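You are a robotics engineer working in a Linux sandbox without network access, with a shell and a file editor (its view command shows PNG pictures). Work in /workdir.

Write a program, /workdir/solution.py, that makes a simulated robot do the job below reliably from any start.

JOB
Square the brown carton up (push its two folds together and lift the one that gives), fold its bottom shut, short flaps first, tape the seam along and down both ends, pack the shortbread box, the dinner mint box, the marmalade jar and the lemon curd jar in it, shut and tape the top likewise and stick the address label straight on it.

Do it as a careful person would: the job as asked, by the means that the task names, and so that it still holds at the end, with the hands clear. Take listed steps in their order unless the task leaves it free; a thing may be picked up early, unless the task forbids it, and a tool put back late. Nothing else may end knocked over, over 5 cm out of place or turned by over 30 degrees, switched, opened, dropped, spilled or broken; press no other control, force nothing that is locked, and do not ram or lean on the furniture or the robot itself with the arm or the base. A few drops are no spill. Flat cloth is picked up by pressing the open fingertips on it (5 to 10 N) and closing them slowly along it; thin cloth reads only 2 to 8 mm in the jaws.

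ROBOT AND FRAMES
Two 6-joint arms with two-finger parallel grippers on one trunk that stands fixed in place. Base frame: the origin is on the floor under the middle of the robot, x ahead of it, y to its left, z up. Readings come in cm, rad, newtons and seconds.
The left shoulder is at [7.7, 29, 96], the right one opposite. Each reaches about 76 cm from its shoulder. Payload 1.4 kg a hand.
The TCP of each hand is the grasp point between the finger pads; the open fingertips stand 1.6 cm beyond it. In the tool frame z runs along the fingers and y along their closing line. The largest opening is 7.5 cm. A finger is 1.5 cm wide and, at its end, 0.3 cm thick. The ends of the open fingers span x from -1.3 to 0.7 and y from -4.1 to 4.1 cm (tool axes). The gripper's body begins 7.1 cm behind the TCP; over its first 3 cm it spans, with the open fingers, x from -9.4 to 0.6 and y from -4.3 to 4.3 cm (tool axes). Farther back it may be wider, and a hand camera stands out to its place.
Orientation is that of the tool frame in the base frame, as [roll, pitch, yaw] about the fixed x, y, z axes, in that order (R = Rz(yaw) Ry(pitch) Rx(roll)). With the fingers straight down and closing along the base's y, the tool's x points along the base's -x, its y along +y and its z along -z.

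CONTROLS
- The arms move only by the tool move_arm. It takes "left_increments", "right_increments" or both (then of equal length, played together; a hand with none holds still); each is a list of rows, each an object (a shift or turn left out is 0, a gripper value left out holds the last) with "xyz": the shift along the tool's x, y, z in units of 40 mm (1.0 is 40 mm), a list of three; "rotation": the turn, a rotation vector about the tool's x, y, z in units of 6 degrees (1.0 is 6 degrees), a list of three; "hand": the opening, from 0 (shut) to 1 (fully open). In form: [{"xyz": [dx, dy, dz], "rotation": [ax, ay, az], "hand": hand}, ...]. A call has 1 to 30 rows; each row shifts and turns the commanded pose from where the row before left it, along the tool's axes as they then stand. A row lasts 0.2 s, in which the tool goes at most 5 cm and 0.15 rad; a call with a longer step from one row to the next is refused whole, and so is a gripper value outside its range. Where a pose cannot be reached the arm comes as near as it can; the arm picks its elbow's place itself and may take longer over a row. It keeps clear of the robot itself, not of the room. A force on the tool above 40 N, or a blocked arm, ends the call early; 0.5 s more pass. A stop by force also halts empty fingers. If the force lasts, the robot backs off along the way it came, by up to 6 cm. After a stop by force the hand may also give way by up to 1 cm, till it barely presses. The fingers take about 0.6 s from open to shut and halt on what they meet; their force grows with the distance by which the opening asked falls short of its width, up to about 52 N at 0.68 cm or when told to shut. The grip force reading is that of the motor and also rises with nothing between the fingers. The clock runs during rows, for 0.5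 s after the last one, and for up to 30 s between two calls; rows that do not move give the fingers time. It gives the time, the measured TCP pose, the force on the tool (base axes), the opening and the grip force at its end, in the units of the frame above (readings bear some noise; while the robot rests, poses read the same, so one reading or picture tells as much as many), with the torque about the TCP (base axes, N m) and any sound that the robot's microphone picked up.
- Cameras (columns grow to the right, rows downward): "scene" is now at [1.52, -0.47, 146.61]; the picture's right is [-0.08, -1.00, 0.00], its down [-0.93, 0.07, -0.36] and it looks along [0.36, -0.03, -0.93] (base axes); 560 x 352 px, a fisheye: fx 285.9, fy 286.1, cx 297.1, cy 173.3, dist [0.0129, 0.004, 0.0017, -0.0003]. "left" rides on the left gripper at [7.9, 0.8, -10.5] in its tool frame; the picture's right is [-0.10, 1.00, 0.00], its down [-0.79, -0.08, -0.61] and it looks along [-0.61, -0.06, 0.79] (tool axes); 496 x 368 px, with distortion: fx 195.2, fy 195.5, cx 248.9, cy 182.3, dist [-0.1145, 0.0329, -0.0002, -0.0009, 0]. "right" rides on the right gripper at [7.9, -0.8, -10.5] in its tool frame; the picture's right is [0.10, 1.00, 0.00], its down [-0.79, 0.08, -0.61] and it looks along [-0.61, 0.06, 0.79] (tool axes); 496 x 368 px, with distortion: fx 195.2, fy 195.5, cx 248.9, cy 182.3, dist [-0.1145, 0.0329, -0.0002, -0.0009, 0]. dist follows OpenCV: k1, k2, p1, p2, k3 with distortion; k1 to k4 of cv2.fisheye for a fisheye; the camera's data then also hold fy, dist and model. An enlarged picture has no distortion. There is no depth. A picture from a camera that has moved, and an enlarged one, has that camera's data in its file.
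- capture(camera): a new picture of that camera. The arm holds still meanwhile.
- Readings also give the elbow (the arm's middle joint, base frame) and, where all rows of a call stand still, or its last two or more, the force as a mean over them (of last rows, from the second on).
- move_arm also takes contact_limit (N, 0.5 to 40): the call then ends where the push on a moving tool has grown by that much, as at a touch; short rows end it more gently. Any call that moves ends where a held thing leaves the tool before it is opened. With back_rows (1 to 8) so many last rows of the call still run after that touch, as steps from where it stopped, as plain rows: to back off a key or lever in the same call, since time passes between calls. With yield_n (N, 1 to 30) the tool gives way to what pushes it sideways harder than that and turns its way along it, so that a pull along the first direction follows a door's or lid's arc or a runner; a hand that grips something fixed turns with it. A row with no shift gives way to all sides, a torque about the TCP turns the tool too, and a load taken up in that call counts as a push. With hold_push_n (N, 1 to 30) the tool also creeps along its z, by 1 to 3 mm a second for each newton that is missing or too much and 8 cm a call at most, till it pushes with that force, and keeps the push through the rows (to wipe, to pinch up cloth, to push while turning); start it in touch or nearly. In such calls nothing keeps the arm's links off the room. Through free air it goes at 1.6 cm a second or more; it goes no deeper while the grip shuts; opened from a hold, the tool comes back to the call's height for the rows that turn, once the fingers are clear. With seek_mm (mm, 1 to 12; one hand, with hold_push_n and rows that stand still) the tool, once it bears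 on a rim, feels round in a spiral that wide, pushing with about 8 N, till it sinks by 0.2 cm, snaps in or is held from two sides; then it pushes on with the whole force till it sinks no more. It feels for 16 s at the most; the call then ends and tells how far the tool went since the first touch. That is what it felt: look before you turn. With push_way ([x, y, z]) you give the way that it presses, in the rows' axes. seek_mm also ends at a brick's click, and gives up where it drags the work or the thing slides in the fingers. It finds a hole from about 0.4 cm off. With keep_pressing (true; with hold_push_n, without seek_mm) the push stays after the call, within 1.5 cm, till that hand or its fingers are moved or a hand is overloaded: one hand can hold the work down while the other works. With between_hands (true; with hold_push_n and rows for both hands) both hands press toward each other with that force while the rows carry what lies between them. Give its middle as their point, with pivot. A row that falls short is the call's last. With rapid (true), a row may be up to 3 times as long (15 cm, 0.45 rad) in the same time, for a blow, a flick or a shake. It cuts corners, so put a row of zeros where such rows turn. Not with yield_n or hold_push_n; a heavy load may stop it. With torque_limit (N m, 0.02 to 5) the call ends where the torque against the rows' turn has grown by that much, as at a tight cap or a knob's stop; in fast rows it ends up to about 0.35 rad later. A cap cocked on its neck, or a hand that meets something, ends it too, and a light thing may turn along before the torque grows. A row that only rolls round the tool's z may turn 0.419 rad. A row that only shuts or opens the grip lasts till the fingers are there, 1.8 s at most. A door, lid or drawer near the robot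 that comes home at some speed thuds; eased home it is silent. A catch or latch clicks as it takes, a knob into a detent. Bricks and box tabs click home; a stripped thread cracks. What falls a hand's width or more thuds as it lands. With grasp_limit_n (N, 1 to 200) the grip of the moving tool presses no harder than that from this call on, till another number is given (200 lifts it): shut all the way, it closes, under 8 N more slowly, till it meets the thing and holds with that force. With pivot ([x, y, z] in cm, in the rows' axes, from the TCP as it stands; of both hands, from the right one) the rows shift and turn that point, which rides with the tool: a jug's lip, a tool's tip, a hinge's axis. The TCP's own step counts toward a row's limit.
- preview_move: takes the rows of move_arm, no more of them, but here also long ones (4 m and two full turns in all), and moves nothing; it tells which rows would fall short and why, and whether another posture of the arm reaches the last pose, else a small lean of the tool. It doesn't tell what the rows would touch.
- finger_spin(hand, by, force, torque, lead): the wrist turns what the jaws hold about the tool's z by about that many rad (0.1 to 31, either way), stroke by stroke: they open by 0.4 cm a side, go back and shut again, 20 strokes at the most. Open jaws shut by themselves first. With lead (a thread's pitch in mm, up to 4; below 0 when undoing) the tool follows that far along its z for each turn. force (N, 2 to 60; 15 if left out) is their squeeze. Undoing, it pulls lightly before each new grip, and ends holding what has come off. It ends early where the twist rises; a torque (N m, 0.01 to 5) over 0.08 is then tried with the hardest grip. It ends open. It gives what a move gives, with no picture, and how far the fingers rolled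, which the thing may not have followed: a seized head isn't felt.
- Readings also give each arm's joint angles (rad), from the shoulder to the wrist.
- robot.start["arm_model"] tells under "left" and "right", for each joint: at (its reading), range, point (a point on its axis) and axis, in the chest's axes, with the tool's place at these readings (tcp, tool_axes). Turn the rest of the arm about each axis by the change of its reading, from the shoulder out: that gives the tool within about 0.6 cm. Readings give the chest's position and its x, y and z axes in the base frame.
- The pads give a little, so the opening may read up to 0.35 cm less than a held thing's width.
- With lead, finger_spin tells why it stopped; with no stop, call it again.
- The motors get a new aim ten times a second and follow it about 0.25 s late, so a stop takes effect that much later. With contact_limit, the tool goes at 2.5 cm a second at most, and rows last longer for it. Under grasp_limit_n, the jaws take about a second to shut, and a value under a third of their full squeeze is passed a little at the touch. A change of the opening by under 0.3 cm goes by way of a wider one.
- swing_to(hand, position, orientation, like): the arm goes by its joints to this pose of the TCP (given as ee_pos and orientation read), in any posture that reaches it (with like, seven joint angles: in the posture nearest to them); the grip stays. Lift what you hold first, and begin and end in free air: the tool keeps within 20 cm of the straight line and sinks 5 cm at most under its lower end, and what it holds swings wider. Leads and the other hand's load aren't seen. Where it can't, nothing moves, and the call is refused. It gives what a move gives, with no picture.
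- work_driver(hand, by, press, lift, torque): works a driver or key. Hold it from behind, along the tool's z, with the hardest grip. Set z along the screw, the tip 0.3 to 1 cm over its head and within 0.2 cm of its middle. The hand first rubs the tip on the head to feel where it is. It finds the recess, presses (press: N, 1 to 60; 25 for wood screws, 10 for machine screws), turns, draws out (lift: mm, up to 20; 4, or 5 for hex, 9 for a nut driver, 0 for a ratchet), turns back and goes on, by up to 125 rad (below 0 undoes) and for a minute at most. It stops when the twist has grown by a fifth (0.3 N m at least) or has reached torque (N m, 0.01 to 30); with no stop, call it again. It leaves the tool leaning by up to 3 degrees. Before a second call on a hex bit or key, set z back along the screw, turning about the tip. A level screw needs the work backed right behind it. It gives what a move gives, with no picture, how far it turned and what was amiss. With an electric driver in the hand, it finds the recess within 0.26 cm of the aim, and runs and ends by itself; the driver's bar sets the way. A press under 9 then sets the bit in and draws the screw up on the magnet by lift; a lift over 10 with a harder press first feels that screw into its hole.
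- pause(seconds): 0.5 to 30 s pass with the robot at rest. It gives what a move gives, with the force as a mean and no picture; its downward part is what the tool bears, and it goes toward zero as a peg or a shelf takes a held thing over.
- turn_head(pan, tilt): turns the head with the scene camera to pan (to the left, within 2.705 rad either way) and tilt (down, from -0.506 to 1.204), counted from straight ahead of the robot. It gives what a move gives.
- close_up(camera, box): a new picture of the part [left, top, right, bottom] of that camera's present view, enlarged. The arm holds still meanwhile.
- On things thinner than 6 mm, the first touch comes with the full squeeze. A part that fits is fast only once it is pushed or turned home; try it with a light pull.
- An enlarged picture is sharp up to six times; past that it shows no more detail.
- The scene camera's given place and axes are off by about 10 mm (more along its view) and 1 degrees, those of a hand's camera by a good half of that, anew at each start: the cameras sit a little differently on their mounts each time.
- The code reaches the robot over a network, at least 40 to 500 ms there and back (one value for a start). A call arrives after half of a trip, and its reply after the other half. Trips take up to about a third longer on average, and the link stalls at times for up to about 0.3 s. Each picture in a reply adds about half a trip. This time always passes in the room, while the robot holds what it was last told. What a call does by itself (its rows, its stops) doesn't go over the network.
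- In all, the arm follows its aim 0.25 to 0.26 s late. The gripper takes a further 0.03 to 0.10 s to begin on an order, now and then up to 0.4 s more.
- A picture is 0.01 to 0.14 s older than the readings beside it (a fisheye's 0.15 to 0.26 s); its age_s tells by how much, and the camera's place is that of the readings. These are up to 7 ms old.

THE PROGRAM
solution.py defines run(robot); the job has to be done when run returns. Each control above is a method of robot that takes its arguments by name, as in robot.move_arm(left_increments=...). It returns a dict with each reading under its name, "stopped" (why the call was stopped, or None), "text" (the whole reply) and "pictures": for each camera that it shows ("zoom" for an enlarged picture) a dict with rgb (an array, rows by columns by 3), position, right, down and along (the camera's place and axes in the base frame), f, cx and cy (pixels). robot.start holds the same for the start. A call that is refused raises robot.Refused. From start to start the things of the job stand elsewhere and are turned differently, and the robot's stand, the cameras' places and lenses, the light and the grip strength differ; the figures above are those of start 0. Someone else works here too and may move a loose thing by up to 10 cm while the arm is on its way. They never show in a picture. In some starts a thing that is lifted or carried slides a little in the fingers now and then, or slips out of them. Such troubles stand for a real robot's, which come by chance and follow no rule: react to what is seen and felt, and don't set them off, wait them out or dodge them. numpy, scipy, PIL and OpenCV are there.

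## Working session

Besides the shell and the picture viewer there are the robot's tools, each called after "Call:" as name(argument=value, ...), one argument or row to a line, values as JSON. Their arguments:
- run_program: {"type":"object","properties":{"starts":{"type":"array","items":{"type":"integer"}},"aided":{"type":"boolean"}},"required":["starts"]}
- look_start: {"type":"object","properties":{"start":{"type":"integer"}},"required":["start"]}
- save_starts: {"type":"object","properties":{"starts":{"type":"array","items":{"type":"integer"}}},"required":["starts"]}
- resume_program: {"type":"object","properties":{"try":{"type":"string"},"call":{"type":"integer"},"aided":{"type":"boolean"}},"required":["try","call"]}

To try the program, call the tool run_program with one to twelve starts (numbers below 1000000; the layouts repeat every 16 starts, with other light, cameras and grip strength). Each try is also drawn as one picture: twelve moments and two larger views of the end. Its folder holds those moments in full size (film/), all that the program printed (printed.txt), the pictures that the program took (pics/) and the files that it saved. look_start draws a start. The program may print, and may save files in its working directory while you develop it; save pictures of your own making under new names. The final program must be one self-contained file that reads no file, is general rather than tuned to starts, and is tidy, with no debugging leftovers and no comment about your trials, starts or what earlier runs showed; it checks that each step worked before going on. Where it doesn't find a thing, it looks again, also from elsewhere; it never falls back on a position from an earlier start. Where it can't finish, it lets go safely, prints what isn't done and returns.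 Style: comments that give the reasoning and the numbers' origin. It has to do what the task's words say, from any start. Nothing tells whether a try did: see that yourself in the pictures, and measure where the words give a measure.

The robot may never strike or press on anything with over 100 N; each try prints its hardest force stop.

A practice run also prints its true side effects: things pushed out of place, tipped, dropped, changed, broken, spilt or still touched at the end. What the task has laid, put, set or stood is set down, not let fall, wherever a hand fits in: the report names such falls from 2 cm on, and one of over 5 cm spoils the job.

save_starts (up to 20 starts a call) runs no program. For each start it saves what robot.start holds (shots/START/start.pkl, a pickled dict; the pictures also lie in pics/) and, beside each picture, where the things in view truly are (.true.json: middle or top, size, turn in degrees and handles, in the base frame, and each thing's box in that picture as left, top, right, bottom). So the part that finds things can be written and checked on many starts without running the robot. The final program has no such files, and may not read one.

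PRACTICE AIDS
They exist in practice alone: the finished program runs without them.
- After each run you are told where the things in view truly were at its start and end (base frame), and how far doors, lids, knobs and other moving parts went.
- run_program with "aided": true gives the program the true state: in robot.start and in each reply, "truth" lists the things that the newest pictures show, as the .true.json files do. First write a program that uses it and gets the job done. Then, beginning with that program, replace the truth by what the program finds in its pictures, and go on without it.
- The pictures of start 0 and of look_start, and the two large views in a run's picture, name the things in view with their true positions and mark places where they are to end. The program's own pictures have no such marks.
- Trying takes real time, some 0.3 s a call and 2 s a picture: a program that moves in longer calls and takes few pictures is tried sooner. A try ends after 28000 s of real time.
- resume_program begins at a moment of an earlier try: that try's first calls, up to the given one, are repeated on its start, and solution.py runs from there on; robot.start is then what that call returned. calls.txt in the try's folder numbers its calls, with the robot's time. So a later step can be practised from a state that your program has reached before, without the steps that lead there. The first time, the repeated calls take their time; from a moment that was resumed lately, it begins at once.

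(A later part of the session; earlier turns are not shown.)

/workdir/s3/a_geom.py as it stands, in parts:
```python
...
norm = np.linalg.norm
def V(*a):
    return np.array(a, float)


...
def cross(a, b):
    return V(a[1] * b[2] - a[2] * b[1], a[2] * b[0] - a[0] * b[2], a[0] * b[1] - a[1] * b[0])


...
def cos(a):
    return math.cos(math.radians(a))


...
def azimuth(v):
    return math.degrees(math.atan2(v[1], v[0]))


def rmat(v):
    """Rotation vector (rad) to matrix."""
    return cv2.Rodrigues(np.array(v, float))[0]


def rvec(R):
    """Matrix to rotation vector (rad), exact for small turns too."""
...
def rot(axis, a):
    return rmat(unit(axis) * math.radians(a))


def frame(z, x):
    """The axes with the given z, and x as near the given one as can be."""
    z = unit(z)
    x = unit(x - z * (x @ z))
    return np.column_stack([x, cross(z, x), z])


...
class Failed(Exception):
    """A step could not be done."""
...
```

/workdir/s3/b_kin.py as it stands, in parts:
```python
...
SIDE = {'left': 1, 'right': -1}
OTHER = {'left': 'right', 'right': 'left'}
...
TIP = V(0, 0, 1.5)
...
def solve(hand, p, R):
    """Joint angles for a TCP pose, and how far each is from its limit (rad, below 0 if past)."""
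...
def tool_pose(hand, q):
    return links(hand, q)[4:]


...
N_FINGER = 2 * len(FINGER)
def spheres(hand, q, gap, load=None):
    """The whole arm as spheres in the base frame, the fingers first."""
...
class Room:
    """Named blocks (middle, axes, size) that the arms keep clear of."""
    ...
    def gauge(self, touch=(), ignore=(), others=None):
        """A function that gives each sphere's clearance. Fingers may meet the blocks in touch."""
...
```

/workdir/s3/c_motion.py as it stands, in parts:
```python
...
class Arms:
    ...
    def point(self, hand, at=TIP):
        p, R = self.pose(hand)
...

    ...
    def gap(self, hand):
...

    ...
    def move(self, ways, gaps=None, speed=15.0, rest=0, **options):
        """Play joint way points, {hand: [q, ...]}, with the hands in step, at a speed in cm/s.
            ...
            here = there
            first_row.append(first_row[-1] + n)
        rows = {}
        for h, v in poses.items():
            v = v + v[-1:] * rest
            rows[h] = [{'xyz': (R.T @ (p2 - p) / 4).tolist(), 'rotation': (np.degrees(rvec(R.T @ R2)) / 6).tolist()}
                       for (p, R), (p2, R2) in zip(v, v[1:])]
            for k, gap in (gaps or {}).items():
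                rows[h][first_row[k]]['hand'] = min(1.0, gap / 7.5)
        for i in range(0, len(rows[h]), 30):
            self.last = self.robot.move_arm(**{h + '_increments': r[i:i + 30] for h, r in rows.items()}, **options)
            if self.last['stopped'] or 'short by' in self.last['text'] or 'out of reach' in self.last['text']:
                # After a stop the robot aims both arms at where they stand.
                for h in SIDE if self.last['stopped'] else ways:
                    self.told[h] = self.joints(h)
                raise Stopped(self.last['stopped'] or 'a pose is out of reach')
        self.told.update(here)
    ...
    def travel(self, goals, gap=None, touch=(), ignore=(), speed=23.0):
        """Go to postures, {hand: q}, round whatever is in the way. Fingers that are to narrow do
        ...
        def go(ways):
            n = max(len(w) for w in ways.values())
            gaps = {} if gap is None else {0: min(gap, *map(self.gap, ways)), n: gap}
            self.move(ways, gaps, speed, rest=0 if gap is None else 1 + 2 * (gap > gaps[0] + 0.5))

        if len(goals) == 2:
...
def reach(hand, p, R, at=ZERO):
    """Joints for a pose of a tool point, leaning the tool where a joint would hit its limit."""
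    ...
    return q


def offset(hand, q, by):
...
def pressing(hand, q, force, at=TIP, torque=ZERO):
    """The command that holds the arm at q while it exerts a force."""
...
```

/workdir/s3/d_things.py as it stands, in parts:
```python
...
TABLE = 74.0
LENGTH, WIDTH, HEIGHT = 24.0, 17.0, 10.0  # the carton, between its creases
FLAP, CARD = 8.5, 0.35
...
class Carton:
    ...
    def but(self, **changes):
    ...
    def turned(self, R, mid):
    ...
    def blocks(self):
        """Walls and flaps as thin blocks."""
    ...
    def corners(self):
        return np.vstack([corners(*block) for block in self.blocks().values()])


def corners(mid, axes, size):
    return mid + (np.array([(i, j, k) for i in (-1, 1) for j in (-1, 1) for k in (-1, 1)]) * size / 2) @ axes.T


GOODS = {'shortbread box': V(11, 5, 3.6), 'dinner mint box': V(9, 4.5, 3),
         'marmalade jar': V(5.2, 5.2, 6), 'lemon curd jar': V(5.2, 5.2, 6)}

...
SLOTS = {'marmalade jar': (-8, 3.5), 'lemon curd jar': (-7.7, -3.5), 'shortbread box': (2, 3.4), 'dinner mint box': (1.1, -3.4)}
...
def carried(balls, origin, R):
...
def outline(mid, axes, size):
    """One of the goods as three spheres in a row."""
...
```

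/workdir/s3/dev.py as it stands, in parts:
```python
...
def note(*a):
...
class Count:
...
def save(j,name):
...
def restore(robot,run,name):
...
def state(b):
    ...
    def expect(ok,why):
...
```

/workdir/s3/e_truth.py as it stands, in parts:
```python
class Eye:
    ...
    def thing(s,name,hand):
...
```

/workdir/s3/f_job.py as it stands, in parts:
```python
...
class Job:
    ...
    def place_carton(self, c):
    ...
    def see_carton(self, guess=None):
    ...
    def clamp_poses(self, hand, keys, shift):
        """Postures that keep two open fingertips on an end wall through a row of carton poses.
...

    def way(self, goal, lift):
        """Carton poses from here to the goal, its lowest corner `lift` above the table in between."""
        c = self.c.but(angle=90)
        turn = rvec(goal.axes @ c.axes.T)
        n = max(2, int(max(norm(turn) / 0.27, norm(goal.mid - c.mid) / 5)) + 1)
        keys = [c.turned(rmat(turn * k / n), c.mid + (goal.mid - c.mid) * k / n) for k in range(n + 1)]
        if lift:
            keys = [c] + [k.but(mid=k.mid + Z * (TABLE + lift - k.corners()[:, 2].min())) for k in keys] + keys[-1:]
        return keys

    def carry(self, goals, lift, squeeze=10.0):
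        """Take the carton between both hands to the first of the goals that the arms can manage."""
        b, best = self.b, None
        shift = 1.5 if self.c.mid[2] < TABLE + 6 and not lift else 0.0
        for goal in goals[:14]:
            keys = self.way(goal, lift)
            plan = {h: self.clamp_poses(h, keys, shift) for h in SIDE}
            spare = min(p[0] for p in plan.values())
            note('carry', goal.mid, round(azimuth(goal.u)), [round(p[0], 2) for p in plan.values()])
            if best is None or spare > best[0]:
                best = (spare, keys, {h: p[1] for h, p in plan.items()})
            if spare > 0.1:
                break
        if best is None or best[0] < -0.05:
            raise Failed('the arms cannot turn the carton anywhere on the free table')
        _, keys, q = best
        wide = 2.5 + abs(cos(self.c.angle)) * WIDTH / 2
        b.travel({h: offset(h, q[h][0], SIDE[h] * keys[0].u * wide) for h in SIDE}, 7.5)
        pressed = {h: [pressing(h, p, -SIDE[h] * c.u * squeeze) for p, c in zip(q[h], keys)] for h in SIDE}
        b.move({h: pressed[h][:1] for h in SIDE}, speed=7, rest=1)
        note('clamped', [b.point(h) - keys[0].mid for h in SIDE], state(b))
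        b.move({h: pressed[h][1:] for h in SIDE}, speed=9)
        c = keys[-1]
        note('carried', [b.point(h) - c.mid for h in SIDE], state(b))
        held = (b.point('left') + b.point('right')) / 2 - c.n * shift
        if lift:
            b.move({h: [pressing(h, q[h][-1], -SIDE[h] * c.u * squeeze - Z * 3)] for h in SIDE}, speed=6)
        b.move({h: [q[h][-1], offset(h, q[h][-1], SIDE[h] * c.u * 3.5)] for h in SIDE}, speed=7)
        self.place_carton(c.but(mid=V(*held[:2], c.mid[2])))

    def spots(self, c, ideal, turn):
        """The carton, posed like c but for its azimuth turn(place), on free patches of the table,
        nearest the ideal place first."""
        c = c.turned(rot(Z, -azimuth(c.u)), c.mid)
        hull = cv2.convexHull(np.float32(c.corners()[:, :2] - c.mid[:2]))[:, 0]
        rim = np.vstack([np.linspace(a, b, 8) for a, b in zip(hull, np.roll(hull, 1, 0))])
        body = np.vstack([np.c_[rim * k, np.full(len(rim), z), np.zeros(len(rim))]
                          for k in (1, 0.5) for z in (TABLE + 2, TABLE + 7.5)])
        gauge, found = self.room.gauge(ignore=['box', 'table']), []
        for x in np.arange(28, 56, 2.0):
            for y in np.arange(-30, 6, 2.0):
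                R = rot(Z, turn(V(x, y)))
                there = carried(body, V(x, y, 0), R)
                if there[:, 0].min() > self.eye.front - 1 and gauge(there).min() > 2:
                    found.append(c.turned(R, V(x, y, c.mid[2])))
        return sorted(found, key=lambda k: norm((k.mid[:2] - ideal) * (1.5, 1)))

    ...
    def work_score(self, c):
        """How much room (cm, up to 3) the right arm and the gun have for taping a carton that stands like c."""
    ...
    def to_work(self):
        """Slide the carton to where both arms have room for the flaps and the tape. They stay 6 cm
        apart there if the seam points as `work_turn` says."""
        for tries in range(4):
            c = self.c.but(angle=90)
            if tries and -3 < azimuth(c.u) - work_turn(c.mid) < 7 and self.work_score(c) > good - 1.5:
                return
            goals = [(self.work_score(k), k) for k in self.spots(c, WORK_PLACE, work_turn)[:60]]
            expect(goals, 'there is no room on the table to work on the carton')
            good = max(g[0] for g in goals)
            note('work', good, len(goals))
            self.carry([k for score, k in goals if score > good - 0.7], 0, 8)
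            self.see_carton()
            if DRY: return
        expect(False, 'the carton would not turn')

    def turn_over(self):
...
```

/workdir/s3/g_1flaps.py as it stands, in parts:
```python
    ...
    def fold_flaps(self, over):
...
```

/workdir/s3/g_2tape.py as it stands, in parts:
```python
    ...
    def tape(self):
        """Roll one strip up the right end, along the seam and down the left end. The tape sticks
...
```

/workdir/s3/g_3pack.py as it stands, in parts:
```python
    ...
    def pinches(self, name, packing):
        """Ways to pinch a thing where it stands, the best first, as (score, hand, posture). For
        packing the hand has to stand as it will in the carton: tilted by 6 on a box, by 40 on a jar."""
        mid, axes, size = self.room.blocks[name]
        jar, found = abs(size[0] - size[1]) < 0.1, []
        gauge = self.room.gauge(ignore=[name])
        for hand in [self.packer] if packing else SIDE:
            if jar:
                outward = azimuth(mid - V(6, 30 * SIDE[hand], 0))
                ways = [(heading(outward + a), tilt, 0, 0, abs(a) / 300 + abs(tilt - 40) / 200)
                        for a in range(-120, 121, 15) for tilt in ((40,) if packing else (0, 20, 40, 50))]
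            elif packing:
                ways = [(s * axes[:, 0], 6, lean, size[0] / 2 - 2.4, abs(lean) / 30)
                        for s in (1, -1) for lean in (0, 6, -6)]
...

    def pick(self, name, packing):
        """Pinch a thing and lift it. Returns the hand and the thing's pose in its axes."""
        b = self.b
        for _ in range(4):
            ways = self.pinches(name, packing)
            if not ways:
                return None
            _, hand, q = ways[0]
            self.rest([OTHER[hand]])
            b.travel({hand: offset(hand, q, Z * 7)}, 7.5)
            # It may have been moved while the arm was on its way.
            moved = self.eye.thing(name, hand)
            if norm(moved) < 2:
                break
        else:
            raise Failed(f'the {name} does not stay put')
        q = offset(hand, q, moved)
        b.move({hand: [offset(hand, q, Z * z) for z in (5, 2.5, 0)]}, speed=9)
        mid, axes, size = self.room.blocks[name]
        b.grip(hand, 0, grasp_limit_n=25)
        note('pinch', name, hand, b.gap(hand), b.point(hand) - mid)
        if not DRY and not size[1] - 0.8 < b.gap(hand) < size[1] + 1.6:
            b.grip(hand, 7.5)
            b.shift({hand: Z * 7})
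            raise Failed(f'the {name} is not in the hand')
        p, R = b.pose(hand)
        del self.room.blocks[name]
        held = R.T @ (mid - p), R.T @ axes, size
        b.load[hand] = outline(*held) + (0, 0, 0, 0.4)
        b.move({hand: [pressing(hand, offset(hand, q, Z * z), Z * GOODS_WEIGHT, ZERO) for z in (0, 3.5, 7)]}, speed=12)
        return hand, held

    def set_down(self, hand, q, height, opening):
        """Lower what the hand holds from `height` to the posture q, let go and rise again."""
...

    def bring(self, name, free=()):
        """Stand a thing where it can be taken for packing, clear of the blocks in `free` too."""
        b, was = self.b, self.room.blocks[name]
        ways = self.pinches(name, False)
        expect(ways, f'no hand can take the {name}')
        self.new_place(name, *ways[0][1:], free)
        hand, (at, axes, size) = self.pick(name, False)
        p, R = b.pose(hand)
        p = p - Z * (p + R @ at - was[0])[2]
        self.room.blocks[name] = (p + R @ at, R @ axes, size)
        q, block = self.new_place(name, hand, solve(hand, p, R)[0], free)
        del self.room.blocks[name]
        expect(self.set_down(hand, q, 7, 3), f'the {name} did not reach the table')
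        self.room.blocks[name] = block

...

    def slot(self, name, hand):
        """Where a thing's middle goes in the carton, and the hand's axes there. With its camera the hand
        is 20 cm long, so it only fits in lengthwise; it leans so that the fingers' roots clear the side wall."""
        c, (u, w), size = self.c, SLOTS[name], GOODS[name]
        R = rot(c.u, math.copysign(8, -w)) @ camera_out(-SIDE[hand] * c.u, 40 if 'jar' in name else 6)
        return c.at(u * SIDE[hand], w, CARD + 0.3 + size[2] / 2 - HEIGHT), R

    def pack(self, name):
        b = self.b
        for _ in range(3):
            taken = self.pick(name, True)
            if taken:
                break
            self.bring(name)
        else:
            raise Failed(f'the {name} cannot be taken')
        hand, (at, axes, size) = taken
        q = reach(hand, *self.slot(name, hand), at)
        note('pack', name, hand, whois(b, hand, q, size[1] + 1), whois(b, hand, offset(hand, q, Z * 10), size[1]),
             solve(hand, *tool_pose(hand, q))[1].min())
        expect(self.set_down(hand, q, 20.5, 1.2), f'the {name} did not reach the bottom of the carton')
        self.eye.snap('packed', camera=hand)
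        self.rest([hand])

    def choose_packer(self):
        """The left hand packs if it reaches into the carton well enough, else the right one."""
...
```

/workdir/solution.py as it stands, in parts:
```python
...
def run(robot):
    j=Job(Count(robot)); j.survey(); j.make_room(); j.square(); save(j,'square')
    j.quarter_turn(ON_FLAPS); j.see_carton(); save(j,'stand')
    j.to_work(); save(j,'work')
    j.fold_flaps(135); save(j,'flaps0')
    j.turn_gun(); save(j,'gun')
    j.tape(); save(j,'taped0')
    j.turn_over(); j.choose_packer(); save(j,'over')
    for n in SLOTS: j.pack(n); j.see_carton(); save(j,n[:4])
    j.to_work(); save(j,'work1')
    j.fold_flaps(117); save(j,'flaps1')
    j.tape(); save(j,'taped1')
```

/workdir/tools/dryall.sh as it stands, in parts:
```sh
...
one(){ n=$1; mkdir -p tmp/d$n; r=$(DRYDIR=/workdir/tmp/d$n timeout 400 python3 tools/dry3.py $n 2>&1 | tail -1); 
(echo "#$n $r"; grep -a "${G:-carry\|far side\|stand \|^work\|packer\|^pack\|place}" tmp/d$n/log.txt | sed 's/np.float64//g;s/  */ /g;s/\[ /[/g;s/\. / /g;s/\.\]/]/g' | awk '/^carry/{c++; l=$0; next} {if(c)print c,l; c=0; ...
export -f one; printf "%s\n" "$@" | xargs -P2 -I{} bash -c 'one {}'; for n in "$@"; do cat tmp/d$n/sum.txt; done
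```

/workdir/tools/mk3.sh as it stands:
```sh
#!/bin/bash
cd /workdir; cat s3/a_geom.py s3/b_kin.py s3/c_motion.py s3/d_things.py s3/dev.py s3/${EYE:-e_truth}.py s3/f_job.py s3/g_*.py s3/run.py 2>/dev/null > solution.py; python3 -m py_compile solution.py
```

```bash
cd /workdir; python3 - <<'E'
def sub(f,a,b):
    s=open(f).read(); assert a in s,(f,a); open(f,'w').write(s.replace(a,b,1))
f='s3/g_3pack.py'
sub(f,"gauge = self.room.gauge(ignore=[name])","gauge = self.room.gauge(['box'] if self.c.angle < 10 else [], [name])")
f='s3/f_job.py'
sub(f,"self.carry([k for score, k in goals if score > good - 0.7], 0, 8)","self.carry([k for score, k in goals if score > min(good - 0.5, 1.5)], 0, 8)")
sub(f,"self.work_score(c) > good - 1.5:","self.work_score(c) > min(good - 1.5, 0.5):")
sub(f,"for goal in goals[:14]:","for goal in goals[:6] + goals[6:70:4]:")
E
tools/mk3.sh; G='carry\|far side\|stand [0-9-]\|^work\|packer\|place' tools/dryall.sh 0 1 2 3 4 6 7 8 9 10 11 12 13 14 15 | awk '/^#/{printf "\n"} {printf "%s; ",$0}' | sed 's/place /P /g;s/shortbread box/S/g;s/dinner mint box/M/g;s/marmalade jar/J1/g;s/lemon curd jar/J2/g;s/ 7[57]\.[0-9]\]/]/g;s/ 77\]/]/g;s/carry/c/g;s/far side/fs/g'
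```

```text
#0 sol.Failed: the arms cannot turn the carton anywhere on the free table; P S left 3.45 [65.5 14] [34 26]; P M left 2.65 [66.2 -5.2] [55 26]; 1 c [40 -8 87.6] 88 [0.23, 0.15]; work 3.0 48; 2 c [44 -14 87.6] 127 [0.25, 0.12]; stand 5.77 [61.2 -33.9 76.9] 42.0; fs 4.66 (9, 125, 62); 19 c [40 -2 79.3] 88 [0.23, 0.18]; packer left 0.5 0.61; work 3.0 41; 4 c [46 4 79.3] 146 [0.24, -0.49]; 
#1 sol.Failed: the arms cannot turn the carton anywhere on the free table; P J1 left 4.52 [28 18] [30 26.1 77 ]; P S left 3.73 [52 7.8] [48 17.1]; 20 c [28 4 87.6] 88 [-0.05, 0.11]; work 1.48 25; 2 c [38 -2 87.6] 137 [0.02, 0.1]; stand 7.92 [52.7 -35.3 76.9] 36.0; fs 3.73 (9, 140, 62); 31 c [28 -16 79.3] 88 [0.19, -0.03]; packer left 0.67 0.85; work 0.52 29; 4 c [38 4 79.3] 143 [-0.02, -0.12]; 
#2 dry ok 584 s 229 calls; P J1 left 4.18 [31.3 9.2 77 ] [30 16]; 7 c [34 -4 87.6] 88 [0.22, 0.17]; work 3.0 60; 1 c [40 -16 87.6] 124 [0.25, 0.22]; stand 9.34 [49.1 -46.9 76.9] 30.0; fs 4.94 (9, 110, 62); 2 c [32 -2 79.3] 88 [0.13, 0.2]; packer left 0.72 0.81; P M left 4.94 [51 4.6] [39 25]; work 1.94 60; 9 c [34 -22 79.3] 115 [0.25, -0.0]; fs 4.93 (9, 110, 62); 
#3 dry ok 559 s 217 calls; 1 c [36 -8 87.6] 88 [0.23, 0.22]; work 3.0 60; 1 c [40 -16 87.6] 124 [0.25, 0.23]; stand 8.87 [54.1 -41.8 76.9] 30.0; fs 4.94 (9, 110, 62); 23 c [48 -14 79.3] 88 [0.09, -0.09]; packer left 0.56 0.84; P M left 4.95 [63.6 9.5] [38 24.1]; work 3.0 60; 11 c [44 2 79.3] 143 [0.24, -0.08]; fs 4.87 (9, 125, 62); 
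#4 TypeError: 'NoneType' object is not subscriptable;  (dry) there is no free P for the M; 
#6 sol.Failed: no free way for the left arm; P J2 left 4.57 [50.6 20.5 77 ] [44 29]; P M left 2.75 [62.2 9.3] [56 32]; 1 c [36 -8 87.6] 88 [0.23, 0.19]; work 3.0 58; 1 c [40 -16 87.6] 124 [0.25, 0.23]; stand 5.54 [62.2 -33.9 76.9] 42.0; fs 4.94 (9, 110, 62); 5 c [34 -6 79.3] 88 [0.14, 0.23]; packer left 0.56 0.84; work 2.21 52; 7 c [44 4 79.3] 145 [0.23, -0.12]; 
#7 dry ok 582 s 226 calls; P M left 4.56 [57.5 5.3] [42 25]; 1 c [36 -8 87.6] 88 [0.23, 0.15]; work 3.0 60; 1 c [40 -16 87.6] 124 [0.25, 0.23]; stand 9.38 [52.1 -46.9 76.9] 30.0; fs 4.94 (9, 110, 62); 4 c [34 -6 79.3] 88 [0.14, 0.15]; packer left 0.56 0.84; P S left 4.19 [55 19] [48 16]; work 1.86 60; 10 c [34 -20 79.3] 117 [0.25, -0.0]; fs 4.87 (9, 125, 62); 
#8 dry ok 593 s 228 calls; P S left 4.22 [44.1 5.9] [51 25.1]; 3 c [36 -6 87.6] 88 [0.23, 0.12]; work 3.0 57; 1 c [40 -14 87.6] 126 [0.25, 0.15]; stand 9.37 [52.1 -46.8 76.9] 30.0; fs 4.81 (9, 125, 62); 44 c [46 -2 79.3] 88 [-0.05, 0.02]; packer left 0.66 0.82; P M left 4.82 [61.3 3] [39 22.1]; work 1.69 60; 8 c [34 -26 79.3] 111 [0.25, -0.0]; fs 4.87 (9, 125, 62); 
#9 sol.Failed: the arms cannot turn the carton anywhere on the free table; P M left 4.06 [67.1 5.6] [52 32.1]; 22 c [50 -2 87.6] 88 [0.12, -0.12]; 
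#10 dry ok 573 s 220 calls; P M left 4.82 [42 9.6] [41 25]; 1 c [36 -8 87.6] 88 [0.23, 0.22]; work 3.0 60; 1 c [40 -16 87.6] 124 [0.25, 0.23]; stand 9.38 [54.1 -46.9 76.9] 30.0; fs 4.94 (9, 110, 62); 2 c [34 -4 79.3] 88 [0.17, 0.23]; packer left 0.62 0.81; work 3.0 60; 11 c [48 -2 79.3] 141 [0.25, -0.63]; fs 3.9 (9, 140, 62); 
#11 TypeError: 'NoneType' object is not subscriptable;  (dry) there is no free P for the M; 
#12 IndexError: list index out of range; P M right 4.49 [69.6 -26.2] [37 20]; 1 c [40 -12 87.6] 88 [0.23, 0.18]; work 3.0 38; 2 c [44 -14 87.6] 127 [0.25, 0.12]; stand 9.88 [59.1 -51.9 76.9] 30.0; fs 4.66 (9, 125, 62); 38 c [52 -22 79.3] 88 [-0.02, -0.32]; packer right -0.78 0.75; 
#13 sol.Failed: no free way for the right arm; P S left 3.9 [48.6 15.2] [53 24.1]; P M left 3.98 [65.8 -5] [32 24.1]; 1 c [36 -8 87.6] 88 [0.23, 0.19]; work 3.0 60; 1 c [40 -16 87.6] 124 [0.25, 0.23]; stand 8.87 [54.1 -41.8 76.9] 30.0; fs 4.94 (9, 110, 62); 3 c [34 -4 79.3] 88 [0.14, 0.18]; packer left 0.62 0.81; work 3.0 60; 9 c [40 4 79.3] 144 [-0.02, 0.07]; 
#14 dry ok 607 s 237 calls; P J2 left 4.94 [42 14.7 77 ] [37 25]; P S left 3.96 [55.4 18.1] [52 25]; P M right 0.93 [61.7 4] [58 16]; 1 c [40 -8 87.6] 88 [0.23, 0.22]; work 3.0 60; 2 c [44 -14 87.6] 127 [0.25, 0.12]; stand 9.38 [59.1 -46.9 76.9] 30.0; fs 4.66 (9, 125, 62); 24 c [40 -4 79.3] 88 [0.11, 0.23]; packer left 0.34 0.66; work 3.0 60; 9 c [48 0 79.3] 143 [0.25, -0.71]; fs 4.87 (9, 125, 62); 
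#15 dry ok 592 s 228 calls; 22 c [48 -14 87.6] 88 [0.23, -0.07]; work 3.0 60; 1 c [40 -16 87.6] 124 [0.25, 0.23]; stand 9.38 [52.1 -46.9 76.9] 30.0; fs 4.94 (9, 110, 62); 4 c [34 -12 79.3] 88 [0.22, 0.18]; packer right -0.02 0.82; P J1 left 4.5 [57.8 18.1 77 ] [42 22]; P M right 4.05 [61.8 6.4] [36 16]; work 3.0 60; 8 c [38 -10 79.3] 129 [0.2, 0.19]; fs 4.76 (9, 140, 62); 
```

```bash
cd /workdir; python3 - <<'E'
def sub(f,a,b):
    s=open(f).read(); assert a in s,(f,a); open(f,'w').write(s.replace(a,b,1))
f='s3/f_job.py'
s=open(f).read()
i=s.index('    def way(self'); k=s.index('    def spots(self')
s=s[:i]+'''    def pivot_poses(self, hand, keys, shift):
        """Postures that keep shut fingertips on the middle of an end wall, which can turn on them."""
        gauge, best = self.room.gauge(ignore=['box']), (-9, None)
        for lean in (34, 46, 58, 70):
            for spin in (0, 20, -20, 40, -40, 60):
                worst, found = 9, []
                for c in keys:
                    out, ahead = SIDE[hand] * c.u, cross(c.u, Z)
                    R = rot(c.u, -spin) @ rot(ahead, -SIDE[hand] * lean) @ frame(-Z, -ahead)
                    tip = c.mid + out * (LENGTH / 2 + CARD) + c.n * shift
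                    q, slack = solve(hand, tip - R @ TIP, R)
                    s = spheres(hand, q, 0)
                    low = s[N_FINGER:][s[N_FINGER:, 2] - s[N_FINGER:, 3] < c.corners()[:, 2].max() + 1]
                    off_wall = np.min((low[:, :3] - tip) @ out - low[:, 3], initial=9)
                    worst = min(worst, min(slack.min(), 0.25, gauge(s).min() / 10, off_wall / 4) - abs(spin) * 0.0003)
                    found.append(q)
                    if worst < best[0]:
                        break
                else:
                    best = (worst, found)
        return best

    def way(self, goal, lift):
        """Carton poses from here to the goal, its lowest corner `lift` above the table in between."""
        c = self.c.but(angle=90)
        turn = rvec(goal.axes @ c.axes.T)
        n = max(2, int(max(norm(turn) / 0.27, norm(goal.mid - c.mid) / 5)) + 1)
        keys = [c.turned(rmat(turn * k / n), c.mid + (goal.mid - c.mid) * k / n) for k in range(n + 1)]
        if lift:
            keys = [c] + [k.but(mid=k.mid + Z * (TABLE + lift - k.corners()[:, 2].min())) for k in keys] + keys[-1:]
        return keys

    def plan_carry(self, goals, lift, shift):
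        """The way to the first of the goals that the arms manage with room to spare (0.1 rad, 1 cm),
        and for each hand its opening and postures. Two open tips steer the carton; one hand that
        does so is enough, and a taped carton slides between two single tips."""
        gauge, best = self.room.gauge(ignore=['box', 'table']), (-9, None)
        for goal in goals[:6] + goals[6:70:4]:
            keys = self.way(goal, lift)
            clear = [gauge(k.edges()).min() for k in keys]
            if min(clear) < min(1.0, clear[0] - 0.3):
                continue
            holds = {h: {7.5: self.clamp_poses(h, keys, shift), 0: self.pivot_poses(h, keys, shift)} for h in SIDE}
            for left, right in ((7.5, 7.5), (7.5, 0), (0, 7.5), (0, 0))[:3 + (self.c.taped and not lift)]:
                spare = min(holds['left'][left][0], holds['right'][right][0], 0.16) + (left + right) / 300
                if spare > best[0]:
                    gaps = {'left': left, 'right': right}
                    best = (spare, keys, gaps, {h: holds[h][gaps[h]][1] for h in SIDE})
            if best[0] > 0.14:
                break
        if best[0] < 0:
            raise Failed('the arms cannot move the carton to any free place')
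        note('carry', best[1][-1].mid, round(azimuth(best[1][-1].u)), best[0], list(best[2].values()))
        return best[1:]

    def carry(self, goals, lift, squeeze=10.0):
        """Take the carton between both hands to one of the goals."""
        b = self.b
        shift = 1.5 if self.c.mid[2] < TABLE + 6 and not lift else 0.0
        keys, gaps, q = self.plan_carry(goals, lift, shift)
        wide = 2.5 + abs(cos(self.c.angle)) * WIDTH / 2
        b.travel({h: offset(h, q[h][0], SIDE[h] * keys[0].u * wide) for h in SIDE}, gaps)
        pressed = {h: [pressing(h, p, -SIDE[h] * c.u * squeeze) for p, c in zip(q[h], keys)] for h in SIDE}
        b.move({h: pressed[h][:1] for h in SIDE}, speed=7, rest=1)
        note('clamped', [b.point(h) - keys[0].mid for h in SIDE], state(b))
        b.move({h: pressed[h][1:] for h in SIDE}, speed=9)
        c = keys[-1]
        note('carried', [b.point(h) - c.mid for h in SIDE], state(b))
        held = (b.point('left') + b.point('right')) / 2 - c.n * shift
        if lift:
            b.move({h: [pressing(h, q[h][-1], -SIDE[h] * c.u * squeeze - Z * 3)] for h in SIDE}, speed=6)
        b.move({h: [q[h][-1], offset(h, q[h][-1], SIDE[h] * c.u * 3.5)] for h in SIDE}, speed=7)
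        self.place_carton(c.but(mid=V(*held[:2], c.mid[2])))

'''+s[k:]
open(f,'w').write(s)
sub('s3/d_things.py','''self.blocks().values()])
''','''self.blocks().values()])

    def edges(self):
        """Points along the edges of its outline, as spheres without size."""
        local = (self.corners() - self.mid) @ self.axes
        steps = np.linspace(local.min(0), local.max(0), 7)
        rim = [steps[ijk, (0, 1, 2)] for ijk in np.ndindex(7, 7, 7) if sum(k in (0, 6) for k in ijk) > 1]
        return carried(np.c_[rim, np.zeros(len(rim))], self.mid, self.axes)
''')
f='s3/c_motion.py'
sub(f,"rows[h][first_row[k]]['hand'] = min(1.0, gap / 7.5)","rows[h][first_row[k]]['hand'] = min(1.0, (gap[h] if isinstance(gap, dict) else gap) / 7.5)")
sub(f,'''            n = max(len(w) for w in ways.values())
            gaps = {} if gap is None else {0: min(gap, *map(self.gap, ways)), n: gap}
            self.move(ways, gaps, speed, rest=0 if gap is None else 1 + 2 * (gap > gaps[0] + 0.5))
''','''            if gap is None:
                return self.move(ways, None, speed)
            last = gap if isinstance(gap, dict) else dict.fromkeys(ways, gap)
            first = {h: min(last[h], self.gap(h)) for h in ways}
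            self.move(ways, {0: first, max(len(w) for w in ways.values()): last}, speed,
                      rest=1 + 2 * any(last[h] > first[h] + 0.5 for h in ways))
''')
f='s3/g_3pack.py'
s=open(f).read()
i=s.index('    def pick(self'); k=s.index('        q = offset(hand, q, moved)')
s=s[:i]+'''    def pick(self, name, choose):
        """Pinch a thing as choose() says, by hand and posture, and lift it. Returns the hand, the
        posture and the thing's pose in the hand's axes."""
        b = self.b
        for _ in range(4):
            hand, q = choose()
            self.rest([OTHER[hand]])
            b.travel({hand: offset(hand, q, Z * 7)}, 7.5)
            # It may have been moved while the arm was on its way.
            moved = self.eye.thing(name, hand)
            if norm(moved) < 2:
                break
        else:
            raise Failed(f'the {name} does not stay put')
'''+s[k:]
s=s.replace("        return hand, held\n","        return hand, q, held\n")
i=s.index('    def bring(self'); k=s.index('    def slot(self')
s=s[:i]+'''    def bring(self, name, free={}):
        """Stand a thing where it can be taken for packing, clear of the blocks in `free` too."""
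        plan = []

        def choose():
            places, kinds, options = self.free_places(name, free), set(), []
            for score, hand, q in self.pinches(name, False):
                kind = (hand, *np.round(tool_pose(hand, q)[1][:, 2] * 1.6))
                if kind not in kinds and len(kinds) < 9:
                    kinds.add(kind)
                    rating, *place = self.best_place(name, hand, q, places)
                    options.append((rating + 2 * score, hand, q, place))
            options = [o for o in options if o[3]]
            if not options:
                raise Failed(f'the {name} cannot be stood anywhere better')
            score, hand, q, plan[:] = max(options, key=lambda o: o[0])
            note('place', name, hand, score, self.room.blocks[name][0], plan[1][0])
            return hand, q

        hand = self.pick(name, choose)[0]
        expect(self.set_down(hand, plan[0], 7, 3), f'the {name} did not reach the table')
        self.room.blocks[name] = plan[1]

    def free_places(self, name, free):
        """Free places on the table for a thing, the best first, as (score, middle, turn)."""
        mid, axes, size = self.room.blocks[name]
        others = Room()
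        others.blocks = {**self.room.blocks, **free}
        gauge, eye, options = others.gauge(ignore=['table', name]), self.eye, []
        for x in np.arange(max(eye.front + 4, 24), 62, 3):
            for y in np.arange(eye.side + 98, -20, -2.5):
                for turn in (0, 30, -30, 60, -60, 90, -90):
                    there, T = V(x, y, mid[2]), rot(Z, turn)
                    body = outline(there, T @ axes, size)
                    clear = min(gauge(body).min(), body[:, 0].min() - eye.front, eye.side + 102 - body[:, 1].max())
                    if clear > 2.2:
                        options.append((min(clear, 5) - 0.06 * norm(there[:2] - V(38, 25)) - abs(turn) / 150, there, T))
        return sorted(options, key=lambda o: -o[0])

    def best_place(self, name, hand, q, places):
        """For a thing pinched at posture q: a score, the posture that sets it down at one of the places,
        and its block there."""
        mid, axes, size = was = self.room.blocks[name]
        p, R = tool_pose(hand, q)
        gauge, best = self.room.gauge(ignore=[name]), (-99,)
        for score, there, T in places:
            if score < best[0]:
                break
            q, slack = solve(hand, there + T @ (p - mid), T @ R)
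            if slack.min() > 0.12 and gauge(spheres(hand, q, 7.5)).min() > 0.2:
                self.room.blocks[name] = block = (there, T @ axes, size)
                score -= 0 if self.pinches(name, True) else 4
                if score > best[0]:
                    best = (score, q, block)
        self.room.blocks[name] = was
        return best

'''+s[k:]
a=s.index("        for _ in range(3):\n            taken"); b_=s.index("        q = reach(hand, *self.slot")
s=s[:a]+'''
        def choose():
            for _ in range(3):
                ways = self.pinches(name, True)
                if ways:
                    return ways[0][1:]
                self.bring(name)
            raise Failed(f'the {name} cannot be taken')

        hand, _, (at, axes, size) = self.pick(name, choose)
'''+s[b_:]
open(f,'w').write(s)
E
tools/mk3.sh; cat > tools/dryc.sh <<'E'
#!/bin/bash
G=${G:-'^carry\|packer\|^place\|^work [0-2-]'} /workdir/tools/dryall.sh "$@" | awk '/^#/{printf "\n"} {printf "%s; ",$0}' | sed 's/place /P /g;s/shortbread box/S/g;s/dinner mint box/M/g;s/marmalade jar/J1/g;s/lemon curd jar/J2/g;s/ 7[57]\.[0-9]\]/]/g;s/ 77 \?\]/]/g;s/carry/c/g;s/ 8[27]\.[68]\]/]/g;s/ 79.3\]/]/g;s/\[7.5, 7.5\]/TT/g;s/\[7.5, 0\]/Tp/g;s/\[0, 7.5\]/pT/g;s/\[0, 0\]/pp/g;s/ 88 / /g'; echo; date
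E
chmod +x tools/dryc.sh; sed -i 's#awk ./^carry/{c++; l=$0; next} {if(c)print c,l; c=0; if($0!=p)print; p=$0} END{if(c)print c,l}. | ##' tools/dryall.sh; tools/dryc.sh 0 1 4 6 9 11 12 13
```

```text
#0 dry ok 584 s 227 calls; P S left 4.81 [65.5 14] [40 25.5]; P M left 3.02 [66.2 -5.2] [55 25.5]; c [40 -8] 0.2 TT; c [44 -14] 127 0.17 TT; c [44 -4] 0.11 TT; c [40 -2] 0.18 pT; packer left 0.5 0.61; c [44 -14] 127 0.18 Tp; 
#1 sol.Failed: the arms cannot move the carton to any free place; P J1 left 7.52 [28 18] [30 25.6]; P S left 7.08 [52 7.8] [48 18.1]; 
#4 dry ok 573 s 217 calls; P M left 2.75 [56.4 -5.9] [54 15.6]; c [40 -8] 0.11 Tp; c [40 -12] 127 0.21 TT; c [36 -6] 0.18 TT; c [32 -2] 0.17 pT; packer left 0.72 0.81; work 1.69 60; c [36 -16] 122 0.18 Tp; 
#6 dry ok 573 s 227 calls; P J2 left 7.8 [50.6 20.5] [44 28]; P M left 3.86 [62.2 9.3] [35 35.5]; c [36 -8] 0.21 TT; c [40 -16] 124 0.21 TT; c [40 -8] 0.21 TT; c [34 -2] 0.18 pT; packer left 0.67 0.77; work 2.21 52; c [40 -16] 124 0.18 Tp; 
#9 dry ok 582 s 227 calls; P M left 7.16 [67.1 5.6] [52 30.6]; c [40 4] 0.15 Tp; c [44 -14] 127 0.17 TT; c [44 -6] 0.11 TT; c [40 -2] 0.18 pT; packer left 0.5 0.61; P S left 8.13 [63.1 19] [40 23.1]; c [44 -16] 125 0.18 Tp; 
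#11 dry ok 589 s 227 calls; P M right 4.59 [55 -18.7] [33 28]; c [38 -8] 0.18 Tp; c [40 -16] 123 0.21 TT; c [36 -8] 0.18 pT; c [32 -6] 0.18 pT; packer left 0.61 0.88; P S left 7.82 [25.5 15.2] [42 18]; work 2.27 60; c [36 -16] 122 0.18 Tp; 
#12 sol.Failed: the J1 cannot be stood anywhere better; P M right 4.22 [69.6 -26.2] [37 20.5]; c [40 -12] 0.21 TT; c [44 -14] 127 0.17 TT; c [44 -12] 0.1 TT; c [40 -12] 0.18 pT; packer right -0.44 0.78; 
#13 dry ok 576 s 226 calls; P S left 7.2 [48.6 15.2] [53 25.6]; P M left 6.28 [65.8 -5] [32 23.1]; c [36 -8] 0.21 TT; c [40 -16] 124 0.21 TT; c [40 -8] 0.17 TT; c [34 -2] 0.18 pT; packer left 0.67 0.77; c [40 -16] 124 0.18 Tp; 
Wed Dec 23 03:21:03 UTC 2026
```

```bash
cd /workdir; cat > s3/run.py <<'E'
def run(robot):
    j=restore(robot,'048_start0','taped0')
    j.turn_over(); j.choose_packer(); save(j,'over')
    for n in SLOTS: j.pack(n); j.see_carton(); save(j,n[:4])
    j.to_work(); save(j,'work1')
    j.fold_flaps(117); save(j,'flaps1')
    j.tape(); save(j,'taped1')
E
tools/mk3.sh; timeout 500 python3 tools/dry3.py 0 2>&1| tail -3; grep -a "^carry\|^place\|packer" tmp/log.txt | cut -c1-150
```

```text
  File "/workdir/solution.py", line 902, in plan_carry
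    raise Failed('the arms cannot move the carton to any free place')
sol.Failed: the arms cannot move the carton to any free place
place shortbread box left 3.45 [65.5 14.  75.8] [34.  26.  75.8]
place shortbread box left 3.45 [65.5 14.  75.8] [34.  26.  75.8]
```

```bash
cd /workdir; sed -i "s/j.make_room(); j.square();/j.make_room(); save(j,'room'); j.square();/" s3/run_main.txt; cp s3/run_main.txt s3/run.py; tools/mk3.sh
```

```text
(no output)
```

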